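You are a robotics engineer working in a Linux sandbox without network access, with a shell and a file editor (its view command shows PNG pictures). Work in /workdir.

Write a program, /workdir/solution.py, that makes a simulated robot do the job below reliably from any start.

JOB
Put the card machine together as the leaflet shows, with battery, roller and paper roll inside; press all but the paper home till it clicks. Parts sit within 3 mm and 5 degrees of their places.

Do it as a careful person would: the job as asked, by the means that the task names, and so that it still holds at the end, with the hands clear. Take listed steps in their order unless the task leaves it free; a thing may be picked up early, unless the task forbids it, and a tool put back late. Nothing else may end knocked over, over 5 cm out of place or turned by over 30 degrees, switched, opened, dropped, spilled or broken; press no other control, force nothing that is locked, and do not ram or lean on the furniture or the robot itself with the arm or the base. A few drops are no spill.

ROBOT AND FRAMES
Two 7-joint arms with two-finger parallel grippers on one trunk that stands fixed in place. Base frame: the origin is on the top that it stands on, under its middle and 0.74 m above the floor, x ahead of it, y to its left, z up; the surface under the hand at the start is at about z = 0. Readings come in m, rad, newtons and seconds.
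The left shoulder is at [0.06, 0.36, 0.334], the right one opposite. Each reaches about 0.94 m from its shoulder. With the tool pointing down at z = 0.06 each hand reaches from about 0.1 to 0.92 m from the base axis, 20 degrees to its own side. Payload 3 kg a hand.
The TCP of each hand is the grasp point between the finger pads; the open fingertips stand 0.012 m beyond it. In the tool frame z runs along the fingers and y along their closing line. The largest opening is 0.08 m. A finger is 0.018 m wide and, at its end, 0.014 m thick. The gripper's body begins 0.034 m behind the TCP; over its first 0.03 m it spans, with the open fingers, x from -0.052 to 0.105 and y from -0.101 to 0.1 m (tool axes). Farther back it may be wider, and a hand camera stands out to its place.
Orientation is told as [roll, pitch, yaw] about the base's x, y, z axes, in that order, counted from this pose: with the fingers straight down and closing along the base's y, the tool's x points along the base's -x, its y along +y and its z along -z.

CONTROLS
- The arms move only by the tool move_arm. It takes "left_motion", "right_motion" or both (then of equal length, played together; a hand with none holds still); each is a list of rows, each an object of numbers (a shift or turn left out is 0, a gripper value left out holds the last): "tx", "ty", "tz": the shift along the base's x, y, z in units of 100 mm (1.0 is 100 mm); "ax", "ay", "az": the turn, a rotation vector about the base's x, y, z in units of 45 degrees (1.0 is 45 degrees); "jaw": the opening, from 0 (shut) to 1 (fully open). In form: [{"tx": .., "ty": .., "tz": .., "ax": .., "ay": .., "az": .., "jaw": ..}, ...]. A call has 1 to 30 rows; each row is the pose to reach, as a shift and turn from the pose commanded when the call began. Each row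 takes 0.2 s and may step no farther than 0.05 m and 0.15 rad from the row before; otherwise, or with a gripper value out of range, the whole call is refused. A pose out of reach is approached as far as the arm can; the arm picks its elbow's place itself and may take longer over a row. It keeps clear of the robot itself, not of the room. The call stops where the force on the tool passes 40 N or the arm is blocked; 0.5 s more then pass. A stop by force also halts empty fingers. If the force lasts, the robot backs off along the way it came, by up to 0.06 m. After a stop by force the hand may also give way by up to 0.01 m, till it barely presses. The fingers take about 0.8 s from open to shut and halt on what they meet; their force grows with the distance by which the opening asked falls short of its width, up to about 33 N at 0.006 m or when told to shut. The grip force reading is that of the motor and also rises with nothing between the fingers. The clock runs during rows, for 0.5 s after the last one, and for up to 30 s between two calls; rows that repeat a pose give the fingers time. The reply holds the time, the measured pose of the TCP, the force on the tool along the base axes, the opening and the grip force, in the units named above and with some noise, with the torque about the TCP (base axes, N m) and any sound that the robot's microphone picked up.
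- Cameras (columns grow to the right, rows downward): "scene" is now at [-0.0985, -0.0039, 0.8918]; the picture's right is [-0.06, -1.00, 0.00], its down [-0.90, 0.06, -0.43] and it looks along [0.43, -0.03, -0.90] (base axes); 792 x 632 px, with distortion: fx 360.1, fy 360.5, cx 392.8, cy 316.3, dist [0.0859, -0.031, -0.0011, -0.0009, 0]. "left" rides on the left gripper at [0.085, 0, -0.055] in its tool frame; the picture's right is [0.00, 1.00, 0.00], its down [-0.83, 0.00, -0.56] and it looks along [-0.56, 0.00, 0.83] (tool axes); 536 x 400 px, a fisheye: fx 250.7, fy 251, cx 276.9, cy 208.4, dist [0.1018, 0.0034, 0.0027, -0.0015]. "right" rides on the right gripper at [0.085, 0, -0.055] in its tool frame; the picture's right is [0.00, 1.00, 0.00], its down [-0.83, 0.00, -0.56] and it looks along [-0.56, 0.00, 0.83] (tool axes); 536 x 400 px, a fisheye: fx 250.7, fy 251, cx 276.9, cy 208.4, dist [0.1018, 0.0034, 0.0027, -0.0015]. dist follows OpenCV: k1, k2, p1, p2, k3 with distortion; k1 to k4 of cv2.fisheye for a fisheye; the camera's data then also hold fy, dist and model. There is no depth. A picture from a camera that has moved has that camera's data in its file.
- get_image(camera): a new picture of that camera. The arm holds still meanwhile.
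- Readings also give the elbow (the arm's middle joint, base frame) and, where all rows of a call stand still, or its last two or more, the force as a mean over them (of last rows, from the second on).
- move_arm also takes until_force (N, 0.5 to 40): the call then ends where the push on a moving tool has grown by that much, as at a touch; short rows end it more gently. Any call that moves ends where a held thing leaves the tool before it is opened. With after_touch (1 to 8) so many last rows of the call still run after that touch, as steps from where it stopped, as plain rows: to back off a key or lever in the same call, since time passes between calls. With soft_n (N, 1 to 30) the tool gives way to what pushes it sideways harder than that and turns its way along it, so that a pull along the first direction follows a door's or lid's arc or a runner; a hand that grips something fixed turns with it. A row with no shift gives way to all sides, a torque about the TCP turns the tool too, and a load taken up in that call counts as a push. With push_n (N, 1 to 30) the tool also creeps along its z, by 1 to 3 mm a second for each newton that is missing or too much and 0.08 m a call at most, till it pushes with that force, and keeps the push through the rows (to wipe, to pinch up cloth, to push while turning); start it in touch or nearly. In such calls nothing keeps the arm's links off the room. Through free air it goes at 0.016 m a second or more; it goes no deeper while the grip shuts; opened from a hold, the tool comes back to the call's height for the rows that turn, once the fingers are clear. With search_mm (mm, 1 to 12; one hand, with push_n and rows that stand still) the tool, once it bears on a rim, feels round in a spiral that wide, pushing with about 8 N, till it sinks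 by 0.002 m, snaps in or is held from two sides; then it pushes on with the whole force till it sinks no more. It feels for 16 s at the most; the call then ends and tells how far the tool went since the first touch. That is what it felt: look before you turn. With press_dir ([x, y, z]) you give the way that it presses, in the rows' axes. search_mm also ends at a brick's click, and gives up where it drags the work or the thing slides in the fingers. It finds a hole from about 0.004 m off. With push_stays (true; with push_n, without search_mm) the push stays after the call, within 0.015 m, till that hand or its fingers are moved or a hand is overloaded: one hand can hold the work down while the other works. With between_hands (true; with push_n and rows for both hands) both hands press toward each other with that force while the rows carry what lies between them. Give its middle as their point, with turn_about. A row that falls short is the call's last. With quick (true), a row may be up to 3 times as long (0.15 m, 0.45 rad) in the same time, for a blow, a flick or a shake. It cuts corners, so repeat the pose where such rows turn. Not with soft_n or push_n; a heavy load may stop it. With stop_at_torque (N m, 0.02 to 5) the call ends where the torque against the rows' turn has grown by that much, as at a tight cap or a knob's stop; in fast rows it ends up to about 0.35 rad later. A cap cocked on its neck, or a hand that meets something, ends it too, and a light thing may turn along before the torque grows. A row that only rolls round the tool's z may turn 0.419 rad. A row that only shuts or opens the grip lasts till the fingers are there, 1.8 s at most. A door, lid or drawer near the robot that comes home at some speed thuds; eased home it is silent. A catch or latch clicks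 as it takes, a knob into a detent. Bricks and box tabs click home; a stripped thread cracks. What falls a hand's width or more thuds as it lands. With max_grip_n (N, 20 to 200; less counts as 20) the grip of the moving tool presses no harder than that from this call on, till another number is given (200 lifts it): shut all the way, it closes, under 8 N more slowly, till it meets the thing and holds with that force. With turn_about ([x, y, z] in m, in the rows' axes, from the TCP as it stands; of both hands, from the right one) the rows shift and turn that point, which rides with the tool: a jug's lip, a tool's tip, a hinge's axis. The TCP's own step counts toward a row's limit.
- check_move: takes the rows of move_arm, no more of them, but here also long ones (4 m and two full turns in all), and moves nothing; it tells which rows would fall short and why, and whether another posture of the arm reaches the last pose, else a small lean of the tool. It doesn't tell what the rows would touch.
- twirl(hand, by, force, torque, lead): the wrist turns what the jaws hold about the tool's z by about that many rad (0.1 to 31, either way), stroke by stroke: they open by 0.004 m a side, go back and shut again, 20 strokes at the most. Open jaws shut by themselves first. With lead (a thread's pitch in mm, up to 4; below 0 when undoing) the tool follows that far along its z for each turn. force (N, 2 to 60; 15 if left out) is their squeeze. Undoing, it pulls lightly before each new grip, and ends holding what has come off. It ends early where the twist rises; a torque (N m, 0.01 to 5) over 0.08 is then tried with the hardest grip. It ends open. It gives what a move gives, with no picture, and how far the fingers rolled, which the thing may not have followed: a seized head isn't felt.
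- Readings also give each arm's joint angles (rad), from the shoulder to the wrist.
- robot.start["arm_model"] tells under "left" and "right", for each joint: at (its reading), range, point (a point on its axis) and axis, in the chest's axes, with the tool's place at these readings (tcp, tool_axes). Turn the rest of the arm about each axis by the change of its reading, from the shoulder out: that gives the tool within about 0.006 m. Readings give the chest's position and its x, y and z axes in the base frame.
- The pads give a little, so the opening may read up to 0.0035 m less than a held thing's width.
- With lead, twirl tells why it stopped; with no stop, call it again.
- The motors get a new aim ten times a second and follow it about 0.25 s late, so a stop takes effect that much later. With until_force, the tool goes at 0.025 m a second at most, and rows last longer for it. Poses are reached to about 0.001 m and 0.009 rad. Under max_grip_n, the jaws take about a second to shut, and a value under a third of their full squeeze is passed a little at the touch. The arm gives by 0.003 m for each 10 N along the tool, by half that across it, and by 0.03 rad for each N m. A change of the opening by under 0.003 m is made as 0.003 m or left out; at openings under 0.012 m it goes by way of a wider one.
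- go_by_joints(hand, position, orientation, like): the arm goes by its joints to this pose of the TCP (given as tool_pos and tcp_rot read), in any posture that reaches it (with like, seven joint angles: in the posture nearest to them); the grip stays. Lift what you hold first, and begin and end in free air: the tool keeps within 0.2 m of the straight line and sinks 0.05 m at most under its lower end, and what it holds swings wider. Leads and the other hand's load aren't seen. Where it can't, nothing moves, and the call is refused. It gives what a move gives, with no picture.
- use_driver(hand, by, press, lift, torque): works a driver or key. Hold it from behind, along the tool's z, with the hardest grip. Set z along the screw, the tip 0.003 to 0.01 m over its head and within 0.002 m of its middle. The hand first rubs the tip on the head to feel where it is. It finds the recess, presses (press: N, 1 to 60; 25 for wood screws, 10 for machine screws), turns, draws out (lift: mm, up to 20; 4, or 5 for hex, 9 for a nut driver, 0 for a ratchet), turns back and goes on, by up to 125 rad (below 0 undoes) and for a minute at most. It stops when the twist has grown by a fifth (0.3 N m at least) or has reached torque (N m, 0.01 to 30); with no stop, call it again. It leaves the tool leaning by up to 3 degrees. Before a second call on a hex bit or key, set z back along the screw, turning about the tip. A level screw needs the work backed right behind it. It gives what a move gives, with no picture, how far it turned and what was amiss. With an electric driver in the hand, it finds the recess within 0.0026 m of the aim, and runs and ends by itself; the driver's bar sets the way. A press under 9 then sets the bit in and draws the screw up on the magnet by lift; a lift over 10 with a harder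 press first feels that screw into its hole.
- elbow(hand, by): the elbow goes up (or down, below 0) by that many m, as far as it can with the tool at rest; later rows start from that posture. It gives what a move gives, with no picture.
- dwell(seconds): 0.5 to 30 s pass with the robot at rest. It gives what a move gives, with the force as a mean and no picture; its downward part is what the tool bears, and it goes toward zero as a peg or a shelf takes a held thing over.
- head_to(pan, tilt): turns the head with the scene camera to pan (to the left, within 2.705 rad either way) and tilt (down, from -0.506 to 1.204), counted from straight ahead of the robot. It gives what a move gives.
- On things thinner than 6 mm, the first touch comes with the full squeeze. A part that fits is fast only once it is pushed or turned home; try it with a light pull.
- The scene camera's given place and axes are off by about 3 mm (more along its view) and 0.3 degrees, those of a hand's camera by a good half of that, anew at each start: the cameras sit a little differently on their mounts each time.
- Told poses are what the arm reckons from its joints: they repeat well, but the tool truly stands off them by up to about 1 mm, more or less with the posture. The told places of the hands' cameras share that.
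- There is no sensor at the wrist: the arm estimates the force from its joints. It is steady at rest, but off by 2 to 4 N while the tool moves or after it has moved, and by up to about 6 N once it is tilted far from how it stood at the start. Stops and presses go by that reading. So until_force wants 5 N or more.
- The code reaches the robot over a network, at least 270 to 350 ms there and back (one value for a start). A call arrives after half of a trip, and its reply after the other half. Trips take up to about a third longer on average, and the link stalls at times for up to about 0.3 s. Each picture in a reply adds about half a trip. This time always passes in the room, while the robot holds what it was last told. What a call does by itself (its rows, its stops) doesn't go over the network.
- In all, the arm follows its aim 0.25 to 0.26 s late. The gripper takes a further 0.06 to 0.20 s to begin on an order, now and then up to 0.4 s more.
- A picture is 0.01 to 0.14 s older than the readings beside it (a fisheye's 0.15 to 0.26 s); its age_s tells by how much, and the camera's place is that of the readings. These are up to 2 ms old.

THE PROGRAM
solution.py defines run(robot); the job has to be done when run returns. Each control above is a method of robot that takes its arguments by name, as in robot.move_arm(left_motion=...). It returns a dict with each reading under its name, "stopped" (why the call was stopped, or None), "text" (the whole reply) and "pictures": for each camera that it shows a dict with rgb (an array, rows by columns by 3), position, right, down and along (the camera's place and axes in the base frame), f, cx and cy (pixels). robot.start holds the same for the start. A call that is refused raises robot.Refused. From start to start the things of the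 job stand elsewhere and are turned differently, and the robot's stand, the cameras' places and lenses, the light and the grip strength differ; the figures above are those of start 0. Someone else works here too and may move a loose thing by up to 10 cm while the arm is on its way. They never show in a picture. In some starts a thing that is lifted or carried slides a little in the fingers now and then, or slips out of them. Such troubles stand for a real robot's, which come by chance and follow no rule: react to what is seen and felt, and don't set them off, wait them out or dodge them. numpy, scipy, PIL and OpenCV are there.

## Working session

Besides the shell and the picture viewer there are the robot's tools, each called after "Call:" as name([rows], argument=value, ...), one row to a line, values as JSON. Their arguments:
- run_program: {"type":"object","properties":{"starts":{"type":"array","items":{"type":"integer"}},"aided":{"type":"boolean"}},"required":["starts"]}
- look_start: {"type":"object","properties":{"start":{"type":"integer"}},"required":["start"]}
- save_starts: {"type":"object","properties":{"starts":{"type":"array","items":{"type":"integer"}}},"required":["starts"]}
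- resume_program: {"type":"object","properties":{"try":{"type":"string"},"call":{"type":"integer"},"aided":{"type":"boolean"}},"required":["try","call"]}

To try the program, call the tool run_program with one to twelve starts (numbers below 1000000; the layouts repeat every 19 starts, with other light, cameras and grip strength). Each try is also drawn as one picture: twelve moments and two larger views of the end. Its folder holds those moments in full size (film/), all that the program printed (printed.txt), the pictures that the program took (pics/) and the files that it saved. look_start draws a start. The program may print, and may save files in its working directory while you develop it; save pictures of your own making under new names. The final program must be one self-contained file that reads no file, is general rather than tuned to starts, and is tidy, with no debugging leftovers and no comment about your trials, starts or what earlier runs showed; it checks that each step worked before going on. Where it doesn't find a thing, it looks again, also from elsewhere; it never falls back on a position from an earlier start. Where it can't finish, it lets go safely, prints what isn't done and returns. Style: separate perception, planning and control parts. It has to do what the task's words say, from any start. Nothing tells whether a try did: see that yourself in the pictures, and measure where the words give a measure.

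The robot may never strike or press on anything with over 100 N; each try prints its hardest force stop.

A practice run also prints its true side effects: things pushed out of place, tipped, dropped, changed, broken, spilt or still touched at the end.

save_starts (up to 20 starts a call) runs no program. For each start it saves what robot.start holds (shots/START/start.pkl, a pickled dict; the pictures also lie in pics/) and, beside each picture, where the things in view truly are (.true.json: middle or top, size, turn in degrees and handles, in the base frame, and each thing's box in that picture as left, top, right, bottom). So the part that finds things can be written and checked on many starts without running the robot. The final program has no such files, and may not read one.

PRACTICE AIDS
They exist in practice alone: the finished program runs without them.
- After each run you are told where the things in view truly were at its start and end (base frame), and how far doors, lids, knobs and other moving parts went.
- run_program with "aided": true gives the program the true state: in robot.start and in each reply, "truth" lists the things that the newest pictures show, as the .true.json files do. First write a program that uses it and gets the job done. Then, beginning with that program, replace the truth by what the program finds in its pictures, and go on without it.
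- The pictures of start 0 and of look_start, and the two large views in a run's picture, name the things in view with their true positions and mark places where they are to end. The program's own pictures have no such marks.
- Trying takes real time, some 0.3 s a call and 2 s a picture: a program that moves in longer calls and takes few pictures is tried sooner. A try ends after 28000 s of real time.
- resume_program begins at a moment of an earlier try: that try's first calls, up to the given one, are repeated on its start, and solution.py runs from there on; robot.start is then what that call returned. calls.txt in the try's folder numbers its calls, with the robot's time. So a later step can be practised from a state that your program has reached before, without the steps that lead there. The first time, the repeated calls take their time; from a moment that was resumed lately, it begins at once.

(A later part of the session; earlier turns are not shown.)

```bash
cd /workdir && cat src/d_plan.py
```

```text
# ============================================================================
# Planning
# ============================================================================

FULLY_OPEN = 0.08
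ROOMY = 0.012           # clearance beyond which more is worth nothing
HOVER = 0.075           # how far from a grasp the hand stops to look
QUARTER_TURNS = Rotation.create_group("O").as_matrix().round()


def surface(xs, ys, zs, spacing):
    """Points on the faces of a box that is given in millimetres."""
    axes = [np.linspace(low, high, int(np.ceil((high - low) / spacing)) + 1) for low, high in (xs, ys, zs)]
    points = np.stack(np.meshgrid(*axes), axis=-1).reshape(-1, 3)
    return points[((points == points.min(axis=0)) | (points == points.max(axis=0))).any(axis=1)] * MM


FINGER_POINTS = np.vstack([surface((-9, 9), (0, 14.5), (-7, 12.2), 5), surface((-10, 10), (8, 21), (-21, -11), 7),
                           surface((-10, 10), (10, 27), (-34, -20), 7)])
HAND_POINTS = np.vstack([surface((-31, 31), (-104, 104), (-108, -33), 14),
                         surface((-55, 109), (-24, 24), (-120, -44), 14)]
                        + [post(0, 0, 85 if z > -180 else 62, (z, z - 15), WHITE).corners
                           for z in range(-120, -290, -30)])


def outside(part):
    return surface(*np.outer(part.size / MM, [-0.5, 0.5]), 8)


def hand_points(opening):
    finger = FINGER_POINTS + opening / 2 * Y
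    return np.vstack([finger, finger * [1, -1, 1], HAND_POINTS])


class Obstacles:
    """Everything but the table that the hand has to stay clear of."""

    def __init__(self, scene):
        self.things = []
        for shape, pose in scene + [([solid], np.eye(4)) for solid in STAND]:
            corners = transform(pose, np.vstack([solid.corners for solid in shape]))
            self.things.append((shape, inverse(pose), corners.min(axis=0) - ROOMY, corners.max(axis=0) + ROOMY))

    def clearance(self, points, stances):
        """The least distance of some points of the tool from the obstacles, at most ROOMY."""
        points = np.vstack([transform(tool_pose(stance), points) for stance in stances])
        lowest, highest, least = points.min(axis=0), points.max(axis=0), ROOMY
        for shape, into, low, high in self.things:
            if (highest > low).all() and (lowest < high).all():
                near = transform(into, points[((points > low) & (points < high)).all(axis=1)])
                least = min(solid.gap(near).min(initial=least) for solid in shape)
        return least


def raised(stance, by):
    return stance + [0, 0, by, 0, 0, 0]


def backed_off(stance, by):
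    return stance - [*(by * tool_pose(stance)[:3, 2]), 0, 0, 0]


class Reach:
    """Where one arm can hold its tool, roughly, and the ways between such stances."""

    def __init__(self, model):
        self.shoulder = np.array(model["point"][0][:2])
        self.outward = np.sign(self.shoulder[1])
        self.wrist_sense = np.sign(model["axis"][6][2])
        self.wrist_range = np.sort(self.wrist_sense * np.array(model["range"][6]))
        self.parked = np.array([*self.shoulder + (0.24, 0.31 * self.outward), 0.36, 0, 0, 0.9 * self.outward])

    def polar(self, point):
        x, y = point[:2] - self.shoulder
        return np.array([np.hypot(x, y), np.arctan2(y, x)])

    def strain(self, stance):
        """0 for an easy stance, 1 at the edge of what the arm can do."""
        radius, azimuth = self.polar(backed_off(stance, 0.21))
        twist, (low, high) = stance[5] - azimuth, self.wrist_range
        return max(0, (0.34 - radius) / 0.09, (radius - 0.72) / 0.15,
                   (low + 0.4 - twist) / 0.3, (twist - high + 0.4) / 0.3)

    def windings(self, stance):
        """The same tool pose with each yaw that the wrist allows."""
        options = (stance + [0, 0, 0, 0, 0, turn] for turn in (0, -2 * np.pi, 2 * np.pi))
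        return [option for option in options if self.strain(option) < 1]

    def between(self, start, goal, shift, turn):
        """Steps up to the goal: straight over a short way, else swinging round the shoulder."""
        shares = np.linspace(0, 1, 201)[:, None]
        path = start + shares * (goal - start)
        if np.linalg.norm((goal - start)[:2]) > 0.1:
            radius, azimuth = (self.polar(start) + shares * (self.polar(goal) - self.polar(start))).T
            path[:, :2] = self.shoulder + (radius * [np.cos(azimuth), np.sin(azimuth)]).T
        speed = np.linalg.norm(np.diff(path[:, :3], axis=0), axis=1).max() * 200
        count = int(max(speed / shift, np.abs(goal - start)[3:].sum() / turn)) + 1
        return list(np.transpose([np.interp(np.arange(1, count + 1) / count, shares[:, 0], row) for row in path.T]))

    def along(self, start, route, shift, turn):
        return [step for a, b in zip([start] + route, route) for step in self.between(a, b, shift, turn)]

    def routes(self, start, goal):
        """Ways to the goal, the plainest first."""
        yield [goal]
        level = max(start[2], goal[2])
        for height in (level, level + 0.025, level + 0.05, max(level, 0.2), 0.36):
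            up, over = raised(start, height - start[2]), raised(goal, height - goal[2])
            hub = [0.3, 0.04 * self.outward, height, 0, 0]
            yield [up, over, goal]
            yield [up, np.array(hub + [(start[5] + goal[5]) / 2]), over, goal]
            yield [up, np.array(hub + [start[5]]), np.array(hub + [goal[5]]), over, goal]

    def route(self, start, goal, obstacles, points):
        """The plainest way that keeps these points of the tool clear, or None."""
        needed = min(0.8 * ROOMY, obstacles.clearance(points, [start, goal]) - 0.001)
        for route in self.routes(start, goal):
            steps = self.along(start, route, 0.015, 0.12)
            if (max(map(self.strain, steps)) < max(1.1, self.strain(start) + 0.1)
                    and all(obstacles.clearance(points, [step]) >= needed for step in steps)):
                return route
        return None


@dataclass
class Hold:
    """How a part sits in a hand."""
    part: Part
    pose: np.ndarray        # in the tool frame
    width: float

    def points(self):
        return np.vstack([hand_points(self.width), transform(self.pose, outside(self.part))])

    def level_pitch(self):
        """The pitch of the tool that brings a face of the part down, the bottom if it can."""
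        across = self.pose[:3, np.abs(self.pose[1, :3]).argmin()]
        if self.part.round:
            if abs(self.pose[1, 1]) > 0.7:
                return 0.0
            across = self.pose[:3, 1]
        pitches = wrap(np.arange(4) * np.pi / 2 - np.arctan2(across[0], across[2]))
        return max(pitches[np.abs(pitches) < 0.85], key=self.uprightness)

    def uprightness(self, pitch):
        """1 if the part lies as in the machine at this pitch of the tool, 0 on its side, -1 on its back."""
        up = (tool_pose([0, 0, 0, 0, pitch, 0]) @ self.pose)[2, :3]
        return 1 - abs(up[1]) if self.part.round else up[2]

    def ready(self):
        """Whether the part can go into the machine as it is held."""
        pitch = self.level_pitch()
        x, _, z = tool_pose([0, 0, 0, 0, pitch, 0])[:3, :3] @ -self.pose[:3, 3]
        return (abs(self.pose[1, 1]) > 0.95 and abs(pitch) < 0.3 and self.uprightness(pitch) > 0.9
                and abs(x) < max(0.005, self.part.size[0] / 4) and z > self.part.pinch[2] - 0.002)

    def stance_for(self, target, near_yaw):
        """The stance that brings a part held by its sides to a level target pose."""
        if self.part.round:
            yaw = heading(target) + np.pi * np.round((near_yaw - heading(target)) / np.pi)
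            angles = [0, 0, yaw + np.arctan(self.pose[0, 1] / -self.pose[1, 1])]
        else:
            angles = [0, *stance_of(target @ inverse(self.pose), near_yaw)[4:]]
        return np.array([*target[:3, 3] - transform(tool_pose([0, 0, 0, *angles]), self.pose[:3, 3]), *angles])


@dataclass
class Grasp:
    stance: np.ndarray
    opening: float
    hold: Hold
    cost: float

    @property
    def hover(self):
        return backed_off(self.stance, HOVER)

    def cost_for(self, reach, start):
        """The cost with the effort of an arm that comes from a stance."""
        way = self.hover - start
        return self.cost + 2 * reach.strain(self.stance) + 2 * np.linalg.norm(way[:3]) + 0.2 * abs(way[5])


def pinches(part, pose):
    """Ways to close the fingers on a part: stance, width, and how far each is from the ideal."""
    if part.round and abs(pose[2, 1]) < 0.7:
        sideways = unit(np.cross(pose[:3, 1], Z))
        pose = make_pose(pose[:3, 3], np.transpose([sideways, pose[:3, 1], np.cross(sideways, pose[:3, 1])]))
    for turn in QUARTER_TURNS:
        frame = pose @ make_pose(turn=turn)
        if frame[2, 2] < 0.7 or (part.open_sided and not turn[1, 1]):
            continue
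        length, width, height = np.abs(part.size @ turn)
        pinch = part.pinch @ turn if turn[2, 2] == 1 else (height / 2 - 0.004) * Z
        shortest_bite = 0.003 if part.round else 0.005
        most_rise = min(height / 2 + 0.012 - shortest_bite - pinch[2], 0.009)
        farthest = max(0.006, length / 3)
        for pitch, slide, rise in itertools.product((0, -0.26, 0.26, -0.52, 0.52, -0.78, 0.78),
                                                    (0, -0.5, 0.5, -1, 1), (0, 0.5, 1)):
            tool = frame @ tool_pose([*pinch + slide * farthest * X + rise * most_rise * Z, 0, pitch, 0])
            short = 0.0018 - transform(tool, hand_points(width + 0.01))[:, 2].min()
            if short <= (1 - rise) * most_rise:
                yield raised(stance_of(tool, 0), max(short, 0)), width, 4 * abs(pitch) + abs(slide) + 2 * rise


def grasps(part, pose, obstacles):
    """The grasps that have room, the best first."""
    found = []
    for stance, width, cost in sorted(pinches(part, pose), key=lambda pinch: pinch[2]):
        for play in (0.009, 0.005, 0.003):
            opening = min(width + 2 * play, FULLY_OPEN)
            way_in = [backed_off(stance, by) for by in (0, 0.02, 0.045, HOVER)]
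            room = obstacles.clearance(hand_points(opening), way_in)
            if room > play - 0.002 or room < -0.007:
                break
        if room > 0.0007:
            hold = Hold(part, inverse(tool_pose(stance)) @ pose, width)
            cost += 0.004 / room + 4 * (not hold.ready()) + 20 * (1 - hold.uprightness(hold.level_pitch()))
            found.append(Grasp(stance, opening, hold, cost))
    return sorted(found, key=lambda grasp: grasp.cost)


def set_downs(hold, reach, start, obstacles):
    """Stances that lay the held part on a free spot, from where it is easy to take; the nearest first."""
    pitch, half = hold.level_pitch(), np.hypot(*hold.part.size[:2]) / 2 / MM + 25
    corners = np.vstack([solid.corners for solid in hold.part.shape])
    around = surface((-half, half), (-half, half), (-60, 0), 10)
    spots = sorted(itertools.product(np.arange(0.18, 0.47, 0.02), np.arange(-0.34, 0.35, 0.02)),
                   key=lambda spot: np.linalg.norm(spot - start[:2]))
    for spot in (spot for spot in spots if obstacles.clearance(around, [[*spot, 0.002, 0, 0, 0]]) > 0.004):
        for yaw in start[5] + np.array([0, -0.6, 0.6, -1.2, 1.2, -2, 2]):
            held = tool_pose([0, 0, 0, 0, pitch, yaw]) @ hold.pose
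            stance = np.array([*spot - held[:2, 3], -transform(held, corners)[:, 2].min(), 0, pitch, yaw])
            lowest = transform(tool_pose(stance), hand_points(hold.width))[:, 2].min()
            stance = raised(stance, max(0.001 - lowest, 0))
            if reach.strain(stance) < 0.7 and obstacles.clearance(hold.points(), [stance]) >= ROOMY:
                yield stance
                break


def touches(part, pose, obstacles):
    """Whether a part that seems to lie at this pose is in touch with anything but the table."""
    return obstacles.clearance(transform(tool_pose(np.zeros(6)), outside(part)), [stance_of(pose @ tool_pose(np.zeros(6)), 0)]) < 0.001


def side_steps(stance, obstacles):
    """Clear stances a little aside, for a second look."""
    for step in mm((-60, 0, 0), (0, 55, 0), (0, -55, 0), (50, 0, -20)):
        aside = np.array([*transform(tool_pose(stance), step), *stance[3:]])
        aside[2] = max(aside[2], stance[2])
        if obstacles.clearance(hand_points(FULLY_OPEN), [aside]) >= ROOMY:
            yield aside


def vantages(place, reach, start, obstacles):
    """Stances from which a hand's camera sees a place well, the handiest first."""
    stances = [np.array([place[0] - back * np.cos(yaw), place[1] - back * np.sin(yaw), 0.15, 0, 0, yaw])
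               for yaw in np.radians(np.arange(-270, 271, 30)) for back in (-0.02, 0.04)]
    stances.sort(key=lambda stance: 4 * reach.strain(stance) + abs(stance[5] - start[5]))
    return (stance for stance in stances
            if reach.strain(stance) < 0.9 and obstacles.clearance(HAND_POINTS, [stance]) >= ROOMY)
```

```bash
cd /workdir && cat src/e_job.py src/z_dev.py; cat dev/common.py dev/show.py dev/pr.sh
```

```text
# ============================================================================
# Control
# ============================================================================

TRAVEL, CARRY, CREEP = 0.04, 0.028, 0.004        # length of a row
TURN = 0.13                                      # turn of a row
TOUCH = 9                                        # newtons that count as a touch


class Setback(Exception):
    """A step did not work out: the hands have to come clear and look again."""


class Arm:
    """One arm with its gripper and camera."""

    def __init__(self, robot, side):
        self.robot, self.side = robot, side
        self.model = robot.start["arm_model"][side]
        self.reach = Reach(self.model)
        self.correction = np.eye(4)         # of its camera's told pose
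        self.hold = None
        self.clicked = False
        self.note(robot.start)

    def note(self, reply):
        position, angles, self.joints, self.gap = (
            reply[f"{self.side}_{name}"] for name in ("tool_pos", "tcp_rot", "joint angles", "finger_gap"))
        wound = self.reach.polar(position)[1] + self.reach.wrist_sense * self.joints[6]
        self.stance = stance_of(tool_pose([*position, *angles]), wound)
        self.clicked |= any(sound in str(reply.get("heard")) for sound in ("snap", "click"))

    @property
    def tool(self):
        return tool_pose(self.stance)

    def is_at(self, stance, shift=0.003, turn=0.03):
        error = np.abs(self.stance - stance)
        return np.linalg.norm(error[:3]) < shift and error[3:].max() < turn

    def points(self):
        return self.hold.points() if self.hold else hand_points(FULLY_OPEN)

    def limbs(self):
        return limbs(self.model, self.joints, self.robot.start["chest position"]), np.eye(4)

    def view(self):
        picture = self.robot.get_image(camera=self.side)["pictures"][self.side]
        return View(picture, self.correction, gripper(self.tool, self.gap))

    def motion(self, origin, steps, opening=None):
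        """The rows that lead from a stance through others."""
        rows, turn = [], np.zeros(3)
        for step in steps:
            short = Rotation.from_matrix(tool_pose(step)[:3, :3] @ tool_pose(origin)[:3, :3].T).as_rotvec()
            long = short - 2 * np.pi * unit(short)
            turn = short if np.linalg.norm(short - turn) <= np.linalg.norm(long - turn) else long
            values = [*(step - origin)[:3] / 0.1, *turn / (np.pi / 4)]
            values += [] if opening is None else [min(opening / FULLY_OPEN, 1)]
            rows.append(dict(zip(("tx", "ty", "tz", "ax", "ay", "az", "jaw"), map(float, values))))
        return {f"{self.side}_motion": rows}

    def can_follow(self, route):
        steps = self.reach.along(self.stance, route, 0.15, 0.8)
        try:
            return "fall short" not in self.robot.check_move(**self.motion(self.stance, steps))["text"]
        except self.robot.Refused:
            return False

    def send(self, origin, steps, opening=None, **options):
        """One call of the robot.  Gives whether it was stopped."""
        try:
            reply = self.robot.move_arm(**self.motion(origin, steps, opening), **options)
        except self.robot.Refused as refusal:
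            raise Setback(f"a move was refused ({refusal})") from refusal
        self.note(reply)
        if self.hold and (self.gap < self.hold.width - 0.005 or "left the" in str(reply["stopped"])):
            self.hold = None
            raise Setback("it slipped out of the fingers")
        return bool(reply["stopped"])

    def follow(self, route, pace, opening=None, **options):
        """Go through some stances and settle.  Gives whether something stopped the hand."""
        origin, steps = self.stance, self.reach.along(self.stance, route, pace, TURN)
        while steps:
            batch, steps = steps[:22], steps[22:]
            if self.send(origin, batch if steps else batch + 2 * batch[-1:], opening, **options):
                return True
            origin = batch[-1]
        return False

    def move(self, *route, opening=None):
        """Go through free air."""
        for stances in (route, route[-1:]):
            if self.follow([*stances], CARRY if self.hold else TRAVEL, opening):
                raise Setback("the arm was stopped on its way")
            if self.is_at(route[-1]):
                return
            if not self.is_at(route[-1], 0.03, 0.3):
                break
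        raise Setback("the arm fell short")

    def feel(self, *route):
        """Creep on till a touch.  Gives whether there was one."""
        return self.follow([*route], CREEP, until_force=TOUCH)

    def press(self, force, **options):
        self.send(self.stance, 6 * [self.stance], push_n=force, **options)

    def set_opening(self, opening):
        self.hold = None
        self.send(self.stance, [self.stance], opening)


# ============================================================================
# The job
# ============================================================================

TRIES = 8               # for each part
PRESSES = (14, 22, 30)  # newtons, tried in turn till a part clicks


class Job:
    def __init__(self, robot):
        self.robot = robot
        self.arms = [Arm(robot, side) for side in ("left", "right")]
        self.world = World()
        self.head_error = np.eye(4)         # takes what the scene camera shows to where it is

    # Looking ------------------------------------------------------------

    def survey(self, picture=None):
        """Look over the bench with the scene camera."""
        picture = picture or self.robot.get_image(camera="scene")["pictures"]["scene"]
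        camera = told_pose(picture)
        view = View(picture, inverse(camera) @ self.head_error @ camera, [arm.limbs() for arm in self.arms])
        find_leaflet(view, self.world)
        if self.world.machine is None:
            find_fixtures(view, self.world)
        find_parts(view, self.world)

    def find_machine(self):
        pan, tilt = self.robot.start["head pan, tilt"]
        self.survey(self.robot.start["pictures"]["scene"])
        self.come_clear()
        for turn in (0, 0.4, -0.4):
            if self.world.machine is None:
                self.robot.head_to(pan=pan + turn, tilt=tilt)
                self.survey()
        return self.world.machine is not None

    def calibrate(self, arm):
        """Look at the machine from two sides, to place it and the hand's camera exactly."""
        world, cameras, sightings = self.world, [], []
        for yaw in (0, -np.pi * arm.reach.outward):
            self.travel(arm, [np.array([*world.machine[:2, 3], 0.115, 0, 0, yaw])])
            view = arm.view()
            match = best_of(fit([view], MACHINE, shifted(world.machine, x * X), [], IN_NEST, (14, 8, 4, 2, 2))
                            for x in (0, -0.01, 0.01))
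            if match.merit < BORNE_OUT:
                raise Setback("the machine was not recognised from close by")
            cameras.append(view.pose)
            sightings.append(fit([view], MACHINE, match.pose, [], IN_NEST, (2, 2)).pose)
        machine, arm.correction = calibrate(cameras, sightings)
        error = make_pose(machine[:3, 3] - world.machine[:3, 3])
        self.head_error = error @ self.head_error
        world.shift(error)
        world.machine = machine

    def search(self, part):
        """Look for a part with the hands' cameras: by the machine, by the mast, then all over the bench."""
        places = [self.world.machine[:2, 3], (0.12, 0)]
        places += itertools.product((0.3, 0.46, 0.15), (-0.18, 0.18, 0, -0.4, 0.4))
        for place in places:
            arm = min(self.arms, key=lambda arm: abs(arm.reach.polar(place)[0] - 0.5))
            self.come_clear(but=arm)
            try:
                self.travel(arm, vantages(place, arm.reach, arm.stance, Obstacles(self.world.scene())))
            except Setback:
                continue
            if part in find_parts(arm.view(), self.world):
                return
        raise Setback("it is nowhere to be seen")

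    def inspect(self, arm, part):
        """Measure a loose part from above; from two places, if it may be resting on something."""
        world, view = self.world, arm.view()
        if part not in find_parts(view, world):
            del world.loose[part]
            raise Setback("it is not where it was")
        pose, scene = world.loose[part], world.scene(part)
        if not touches(part, pose, Obstacles(scene)) and fit([view], part.shape, pose, scene, ON_TABLE, (2,)).merit > 0.7:
            return
        self.travel(arm, side_steps(arm.stance, Obstacles(world.scene())))
        match = fit_perched([view, arm.view()], part, pose, scene)
        if match.merit > BORNE_OUT:
            world.loose[part] = match.pose

    def look_at_hold(self, arm):
        """Measure how the part sits in the fingers.  Gives the view and how well it showed that."""
        view = arm.view()
        match = fit_held(view, arm.hold.part, arm.tool @ arm.hold.pose)
        if match.merit > BORNE_OUT:
            arm.hold.pose = inverse(arm.tool) @ match.pose
        return view, match.merit

    def seat_in(self, view, part, pose):
        """The part's seat as this view shows it, with the part itself at a pose."""
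        world = self.world
        others = [(other.shape, place) for other, place in world.loose.items() if other is not part]
        match = fit([view], world.assembly, world.machine, [(part.shape, pose)] + others, IN_NEST)
        return (match.pose if match.merit > BORNE_OUT else world.machine) @ make_pose(part.seat)

    def look_at_seat(self, arm, part):
        """The seat and the pose of a part that was let go in it, or None if it is not there."""
        view = arm.view()
        seat = self.seat_in(view, part, self.world.seat_pose(part))
        match = fit_seated(view, part, seat, self.world)
        return (seat, match.pose) if match.merit > BORNE_OUT / 2 else None

    # Moving -------------------------------------------------------------

    def way_to(self, arm, goal, then=()):
        """A clear route to a stance that the arm can follow, and go on from; or None."""
        obstacles = Obstacles(self.world.scene(arm.hold and arm.hold.part))
        route = arm.reach.route(arm.stance, goal, obstacles, arm.points())
        return route if route and arm.can_follow([*route, *then]) else None

    def travel(self, arm, goals):
        """Go to the first of these stances that can be reached."""
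        for goal in itertools.islice(goals, 8):
            route = self.way_to(arm, goal)
            if route:
                return arm.move(*route, opening=None if arm.hold else FULLY_OPEN)
        raise Setback("there is no clear way")

    def come_clear(self, but=None):
        """Lay down whatever is held and park the arms."""
        for arm in self.arms:
            parked = arm.reach.parked
            for attempt in range(3):
                if arm is but or arm.is_at(parked, 0.02, 0.1):
                    break
                try:
                    arm.move(backed_off(arm.stance, np.clip(0.11 - arm.stance[2], 0.01, HOVER)))
                    if arm.hold:
                        self.set_down(arm, anywhere=attempt > 0)
                    route = arm.reach.route(arm.stance, parked, Obstacles(self.world.scene()), arm.points())
                    arm.move(*route or [raised(arm.stance, parked[2] - arm.stance[2]), parked], opening=FULLY_OPEN)
                except Setback as setback:
                    print(f"Parking the {arm.side} arm: {setback}.")

    # Handling -----------------------------------------------------------

    def choose_grasp(self, part):
        """The best arm and grasp for a part, and the route to where it looks before gripping."""
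        options = [(arm, replace(grasp, stance=stance))
                   for grasp in grasps(part, self.world.loose[part], Obstacles(self.world.scene(part)))
                   for arm in self.arms for stance in arm.reach.windings(grasp.stance)]
        options.sort(key=lambda option: option[1].cost_for(option[0].reach, option[0].stance))
        refused = []
        for arm, grasp in options:
            if sum(other is arm and np.allclose(angles, grasp.stance[3:], atol=0.1) for other, angles in refused) > 2:
                continue
            self.come_clear(but=arm)
            route = self.way_to(arm, grasp.hover, [grasp.stance])
            if route:
                return arm, grasp, route
            refused.append((arm, grasp.stance[3:]))
        raise Setback("no hand can get at it")

    def pick_up(self, part):
        """Take a part and lift it.  Gives the arm that holds it."""
        if part not in self.world.loose:
            self.search(part)
        looked = None
        for _ in range(5):
            arm, grasp, route = self.choose_grasp(part)
            if arm is looked and arm.is_at(grasp.hover, 0.09, 0.6):
                break
            arm.move(*route, opening=FULLY_OPEN)
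            self.inspect(arm, part)
            looked = arm
        else:
            raise Setback("it does not stay in one place")
        arm.move(*route, opening=grasp.opening)
        if arm.feel(grasp.stance) and not arm.is_at(grasp.stance, 0.0025):
            raise Setback("the fingers met something on their way down")
        arm.set_opening(0)
        if not -0.004 < arm.gap - grasp.hold.width < 0.002:
            arm.set_opening(grasp.opening)
            raise Setback("the fingers did not close on it squarely")
        arm.hold = grasp.hold
        arm.move(backed_off(arm.stance, 0.045))
        if self.look_at_hold(arm)[1] < BORNE_OUT:
            raise Setback("it does not sit in the fingers as it should")
        return arm

    def let_go(self, arm, rise):
        arm.set_opening(arm.gap + 0.008)
        arm.move(backed_off(arm.stance, rise))

    def set_down(self, arm, anywhere=False):
        """Lay the held part on a free spot, or at a pinch right below the hand."""
        hold, above = arm.hold, 0.03
        if anywhere:
            arm.feel(raised(arm.stance, 0.014 - arm.stance[2]))
        else:
            spots = set_downs(hold, arm.reach, arm.stance, Obstacles(self.world.scene(hold.part)))
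            self.travel(arm, (raised(stance, above) for stance in spots))
            arm.feel(raised(arm.stance, -above))
        self.world.loose[hold.part] = arm.tool @ hold.pose
        self.let_go(arm, HOVER)

    def line_up(self, arm):
        """Bring the held part to just above its seat.  Gives the seat as last seen."""
        hold, part = arm.hold, arm.hold.part
        for look in range(5):
            view, _ = self.look_at_hold(arm)
            if not hold.ready():
                raise Setback("it has slid too far in the fingers")
            seat = self.seat_in(view, part, arm.tool @ hold.pose)
            goal = hold.stance_for(shifted(seat, (part.entry + 0.003) * Z), arm.stance[5])
            error = np.abs(goal - arm.stance)
            if look and np.hypot(*error[:2]) < 0.0003 + 0.0002 * look and error[4] < 0.03 and error[5] < 0.012:
                return seat
            arm.feel(raised(goal, 0.006), goal)     # always arriving from above keeps the joints' friction alike
        raise Setback("it could not be lined up with its seat")

    def press_home(self, arm, **options):
        for force in PRESSES:
            if not arm.clicked:
                arm.press(force, **options)

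    def insert(self, arm):
        """Carry the held part to the machine, lower it into its seat and let it go."""
        hold, part = arm.hold, arm.hold.part
        over = self.world.seat_pose(part, max(part.entry + 0.014, 0.028))
        goals = [stance for yaw in (0, np.pi) for stance in arm.reach.windings(hold.stance_for(over, yaw))]
        self.travel(arm, sorted(goals, key=lambda goal: abs(goal[5] - arm.stance[5])))
        arm.clicked = False
        for attempt in range(3):
            seat = self.line_up(arm)
            bottom = hold.stance_for(shifted(seat, part.let_go * Z), arm.stance[5])
            arm.feel(bottom)
            sunk = arm.stance[2] - bottom[2] < 0.002
            if part.let_go or not part.clicks:
                if sunk:
                    return self.let_go(arm, 0.06)
            else:
                if sunk or attempt:
                    self.press_home(arm, **({} if sunk else {"search_mm": 3}))
                if arm.clicked:
                    return self.let_go(arm, 0.06)
            arm.move(raised(arm.stance, part.entry + 0.01))
        raise Setback("it would not go home")

    def finish(self, arm, part):
        """See that a part lies in its seat, and press it home with the fingertips if it has not clicked."""
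        seen = self.look_at_seat(arm, part)
        if seen and part.clicks and not arm.clicked and is_near(part, *seen, 0.005, 0.12):
            top = np.array([*seen[1][:2, 3], seen[0][2, 3] + part.size[2] / 2 + 0.012, *arm.stance[3:]])
            arm.set_opening(0)
            arm.feel(raised(top, 0.025), top)
            self.press_home(arm)
            arm.move(raised(arm.stance, 0.06))
            arm.set_opening(FULLY_OPEN)
            seen = self.look_at_seat(arm, part)
        if part.clicks and not arm.clicked:
            raise Setback("it has not clicked")
        if not arm.clicked and not (seen and is_near(part, *seen, 0.003, np.radians(5))):
            raise Setback("it does not lie in its place")
        self.world.seat(part)

    def install(self, part):
        """Get one part into its place.  Gives whether that worked."""
        for _ in range(TRIES):
            try:
                self.survey()
                arm = self.pick_up(part)
                if arm.hold.ready():
                    self.insert(arm)
                    self.world.loose[part] = self.world.seat_pose(part)
                    self.finish(arm, part)
                else:
                    self.set_down(arm)
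            except Setback as setback:
                print(f"The {part.name}: {setback}.")
            self.come_clear()
            if part in self.world.seated:
                return True
        return False

    def assemble(self):
        if not self.find_machine():
            print("The machine's body is nowhere to be seen.")
            return
        for arm in self.arms:
            try:
                self.calibrate(arm)
            except Setback as setback:
                print(f"The {arm.side} camera stays as it is told: {setback}.")
            self.come_clear()
        for part in PARTS:
            if not self.install(part):
                return
            print(f"The {part.name} is in.")


def run(robot):
    job = Job(robot)
    job.assemble()
    missing = [part.name for part in PARTS if part not in job.world.seated]
    print(f"Not done: {', '.join(missing)}." if missing else "The card machine is together.")


# ---- development logging (not part of the final program) ----
import pickle, time, traceback, sys
np.set_printoptions(suppress=True, linewidth=200, precision=2)
def six(p): return np.r_[p[:3, 3] * 1000, np.degrees(Rotation.from_matrix(p[:3, :3]).as_euler('xyz'))]
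class Spy:
    def __init__(s, robot):
        s.robot, s.start, s.Refused, s.n = robot, robot.start, robot.Refused, 0
        s.log = [('start', {}, s.strip(robot.start))]; s.truth = {}
    def strip(s, rep):
        rep = dict(rep); rep['pictures'] = {c: {k: v for k, v in p.items() if k != 'rgb'} for c, p in (rep.get('pictures') or {}).items()}
        return rep
    def __getattr__(s, name):
        def call(**kw):
            s.n += 1
            try: rep = getattr(s.robot, name)(**kw)
            except s.Refused as e:
                print(f'  #{s.n} REFUSED', name, e); s.log.append((name, kw, None)); raise
            s.log.append((name, kw, s.strip(rep)))
            for t in rep.get('truth') or []: s.truth[t['name']] = t
            h = 'left' if 'left_motion' in kw or kw.get('hand') == 'left' else 'right'
            if name == 'check_move':
                if 'short' in rep['text']: print(f'  #{s.n} check', rep['text'][:260].replace('\n', ' '))
            elif name in ('move_arm', 'go_by_joints'):
                odd = {k: v for k, v in rep.items() if k not in ('stopped', 'text', 't', 'truth', 'pictures', 'chest position', 'chest axes', 'head pan, tilt') and not k.startswith(('left_', 'right_')) and 'allow' not in k}
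                if rep['stopped'] or odd or 'push_n' in kw:
                    print(f'  #{s.n} t{rep["t"]}', h, {k: v for k, v in kw.items() if 'motion' not in k}, rep[h + '_tool_pos'], rep[h + '_tcp_rot'], 'F', rep[h + '_contact_force'], 'gap', rep[h + '_finger_gap'], str(rep['stopped'])[:150], odd)
            return rep
        return call
def after(owner, name, say):
    old = getattr(owner, name) if owner else globals()[name]
    def new(*a, **k):
        r = old(*a, **k); say(r, *a); return r
    setattr(owner, name, new) if owner else globals().__setitem__(name, new)
def true(part):
    t = [t for n, t in SPY.truth.items() if n.endswith(part.name)]
    return (t[0]['centre'], (t[0]['yaw'] + 270) % 360 - 180, t[0]['tilt']) if t else ''
after(None, 'find_parts', lambda r, v, w: print(f'  #{SPY.n} found', ' '.join(f'{p.name[:3] if p is not COVER else "cov"}:{m:.2f}@{w.loose[p][0,3]*1e3:.0f},{w.loose[p][1,3]*1e3:.0f},{np.degrees(heading(w.loose[p])):.0f}' for p, m in r.items())))
after(None, 'calibrate', lambda r, *a: print('  calib', six(r[0]), six(r[1])))
after(None, 'fit_perched', lambda r, v, part, *a: print(f'  #{SPY.n} perched', six(r.pose), round(r.merit, 2), true(part)))
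after(None, 'fit_seated', lambda r, v, part, seat, w: print(f'  #{SPY.n} seated', six(inverse(seat) @ r.pose), round(r.merit, 2), true(part)))
after(Job, 'choose_grasp', lambda r, j, part: print(f'  #{SPY.n} grasp', part.name, r[0].side, r[1].stance * [1e3, 1e3, 1e3, 57.3, 57.3, 57.3], f'open {r[1].opening:.3f} cost {r[1].cost:.1f} legs {len(r[2])}', true(part)))
after(Job, 'look_at_hold', lambda r, j, arm: print(f'  #{SPY.n} hold', six(tool_pose(np.zeros(6)) @ arm.hold.pose), round(r[1], 2)))
after(Job, 'seat_in', lambda r, j, v, part, pose: print(f'      rel', six(inverse(r) @ pose), 'mach', six(inverse(j.world.seat_pose(part)) @ r)))
plain_run = run
def run(robot):
    global SPY
    SPY = Spy(robot); t0 = time.process_time()
    try: plain_run(SPY)
    except Exception: traceback.print_exc(file=sys.stdout)
    print('cpu', round(time.process_time() - t0), 'calls', SPY.n)
    pickle.dump(SPY.log, open('log.pkl', 'wb'))
import sys,pickle,json,glob,cv2,numpy as np
sys.path.insert(0,'/workdir/dev')
import vw
def load_src(files=None):
    import types
    m=types.ModuleType('sol'); sys.modules['sol']=m
    src=''.join(open(f).read() for f in sorted(glob.glob('/workdir/src/[a-e]_*.py')))
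    open('/tmp/sol_cat.py','w').write(src)
    exec(compile(src,'/tmp/sol_cat.py','exec'),m.__dict__); return m
S=load_src()
NAMES={'card machine battery':S.BATTERY,'card machine keypad':S.KEYPAD,'card machine screen':S.SCREEN,'printer roller':S.ROLLER,'thermal paper roll':S.PAPER,'printer cover':S.COVER,'privacy shield':S.SHIELD}
def tpose(t):
    a=np.radians(t['yaw']+90); p=S.make_pose(t['centre'],a*S.Z)
    if t['name']=='leaflet': p=p@S.make_pose([-.0965,0,-t['centre'][2]])
    if t['name']=='card machine body': p[2,3]=0
    return p
def tshape(t): return {'leaflet':S.LEAFLET,'card machine body':S.MACHINE}.get(t['name']) or NAMES[t['name']].shape
def start(s):
    return pickle.load(open(f'/workdir/shots/{s}/start.pkl','rb')),json.load(open(f'/workdir/shots/{s}/pics/000_scene.true.json'))['things']
def wire(img,proj,things,k=1,col=(255,0,255)):
    for shape,pose in things:
        for s in shape:
            c=S.transform(pose,s.corners)
            if len(c)<20: c=np.concatenate([(c[:,None]*a+c[None]*(1-a)).reshape(-1,3) for a in (0,.17,.33,.5)])
            uv=proj(c); h=cv2.convexHull(((uv+.5)*k*16-8).astype(np.int32))
            cv2.polylines(img,[h],True,col,1,cv2.LINE_AA,4)
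    return img
class Run:
    def __init__(s,r):
        s.dir=glob.glob(f'/workdir/runs/{r}*')[0]; s.log=pickle.load(open(s.dir+'/log.pkl','rb')); s.corr={}
        L=[l for l in open(s.dir+'/printed.txt') if l.startswith('  calib')]
        for h,l in zip(('left','right'),L):
            v=np.array(l.split('[')[2].split(']')[0].split(),float); s.corr[h]=S.make_pose(v[:3]/1e3,np.radians(v[3:]))
    def pics(s,cam=None): return [n for n,e in enumerate(s.log) if e[0]=='get_image' and (cam is None or (e[1]['camera']=='scene')==(cam=='scene'))]
    def file(s,n):
        if n==0: return s.dir+'/pics/000_scene.png'
        F=sorted((int(f.split('/')[-1].split('_')[0]),f) for f in glob.glob(s.dir+'/pics/*.png'))
        return [f for k,f in F if k][s.pics().index(n)]
    def state(s,n): return [e[2] for e in s.log[:n+1] if e[2] and 'left_tool_pos' in e[2]][-1]
    def pic(s,n):
        c=s.log[n][1].get('camera','scene'); p=dict(s.log[n][2]['pictures'][c]); p['rgb']=np.ascontiguousarray(cv2.imread(s.file(n))[...,::-1]); return c,p
    def tool(s,n):
        c=s.log[n][1]['camera']; st=s.state(n); return S.tool_pose(np.r_[st[c+'_tool_pos'],st[c+'_tcp_rot']])
    def view(s,n):
        c,p=s.pic(n); st=s.state(n)
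        if c=='scene': return S.View(p,hiding=[(S.limbs(s.log[0][2]['arm_model'][h],st[h+'_joint angles'],st['chest position']),np.eye(4)) for h in('left','right')])
        return S.View(p,s.corr.get(c,np.eye(4)),S.gripper(s.tool(n),st[c+'_finger_gap']))
    def truth(s,n):
        T={}
        for e in s.log[:n+1]:
            for t in (e[2] or {}).get('truth') or []: T[t['name']]=t
        return T
PAL=np.array([[200,190,140],[255,255,255],[0,0,0],[120,120,130],[0,0,255],[255,220,0],[255,0,0],[0,150,0],[160,255,0],[180,220,255]],np.uint8)
np.set_printoptions(suppress=True,linewidth=200,precision=2)
def six(p): return np.r_[p[:3,3]*1000,np.degrees(S.Rotation.from_matrix(p[:3,:3]).as_euler('xyz'))]
from common import *
R=Run(sys.argv[1]); ims=[]; lab=[]; full=sys.argv[2]=='t'
for n in map(int,sys.argv[2+full:]):
    v=R.view(n); ims+=[R.pic(n)[1]['rgb']]; lab+=[n]
    if full: ims+=[PAL[v.likeness.argmax(0)],cv2.applyColorMap(np.clip(v.tones[...,2]*2500+100,0,255).astype(np.uint8),cv2.COLORMAP_JET)[...,::-1]]; lab+=['','']
vw.sheet(ims,3,'../v/a.png',scale=.8,labels=lab)
#!/bin/sh
sed -e "s/{\?'stopped in row[^}]*}//; s/stopped in row \([0-9]*\) ([a-z]* hand): the force on the tool changed.*as far along as th[a-z]*/TOUCH r\1/; s/; the commanded pose is now the measured one//; s/  */ /g" /workdir/runs/$1*/printed.txt | cut -c1-${2:-230}
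```

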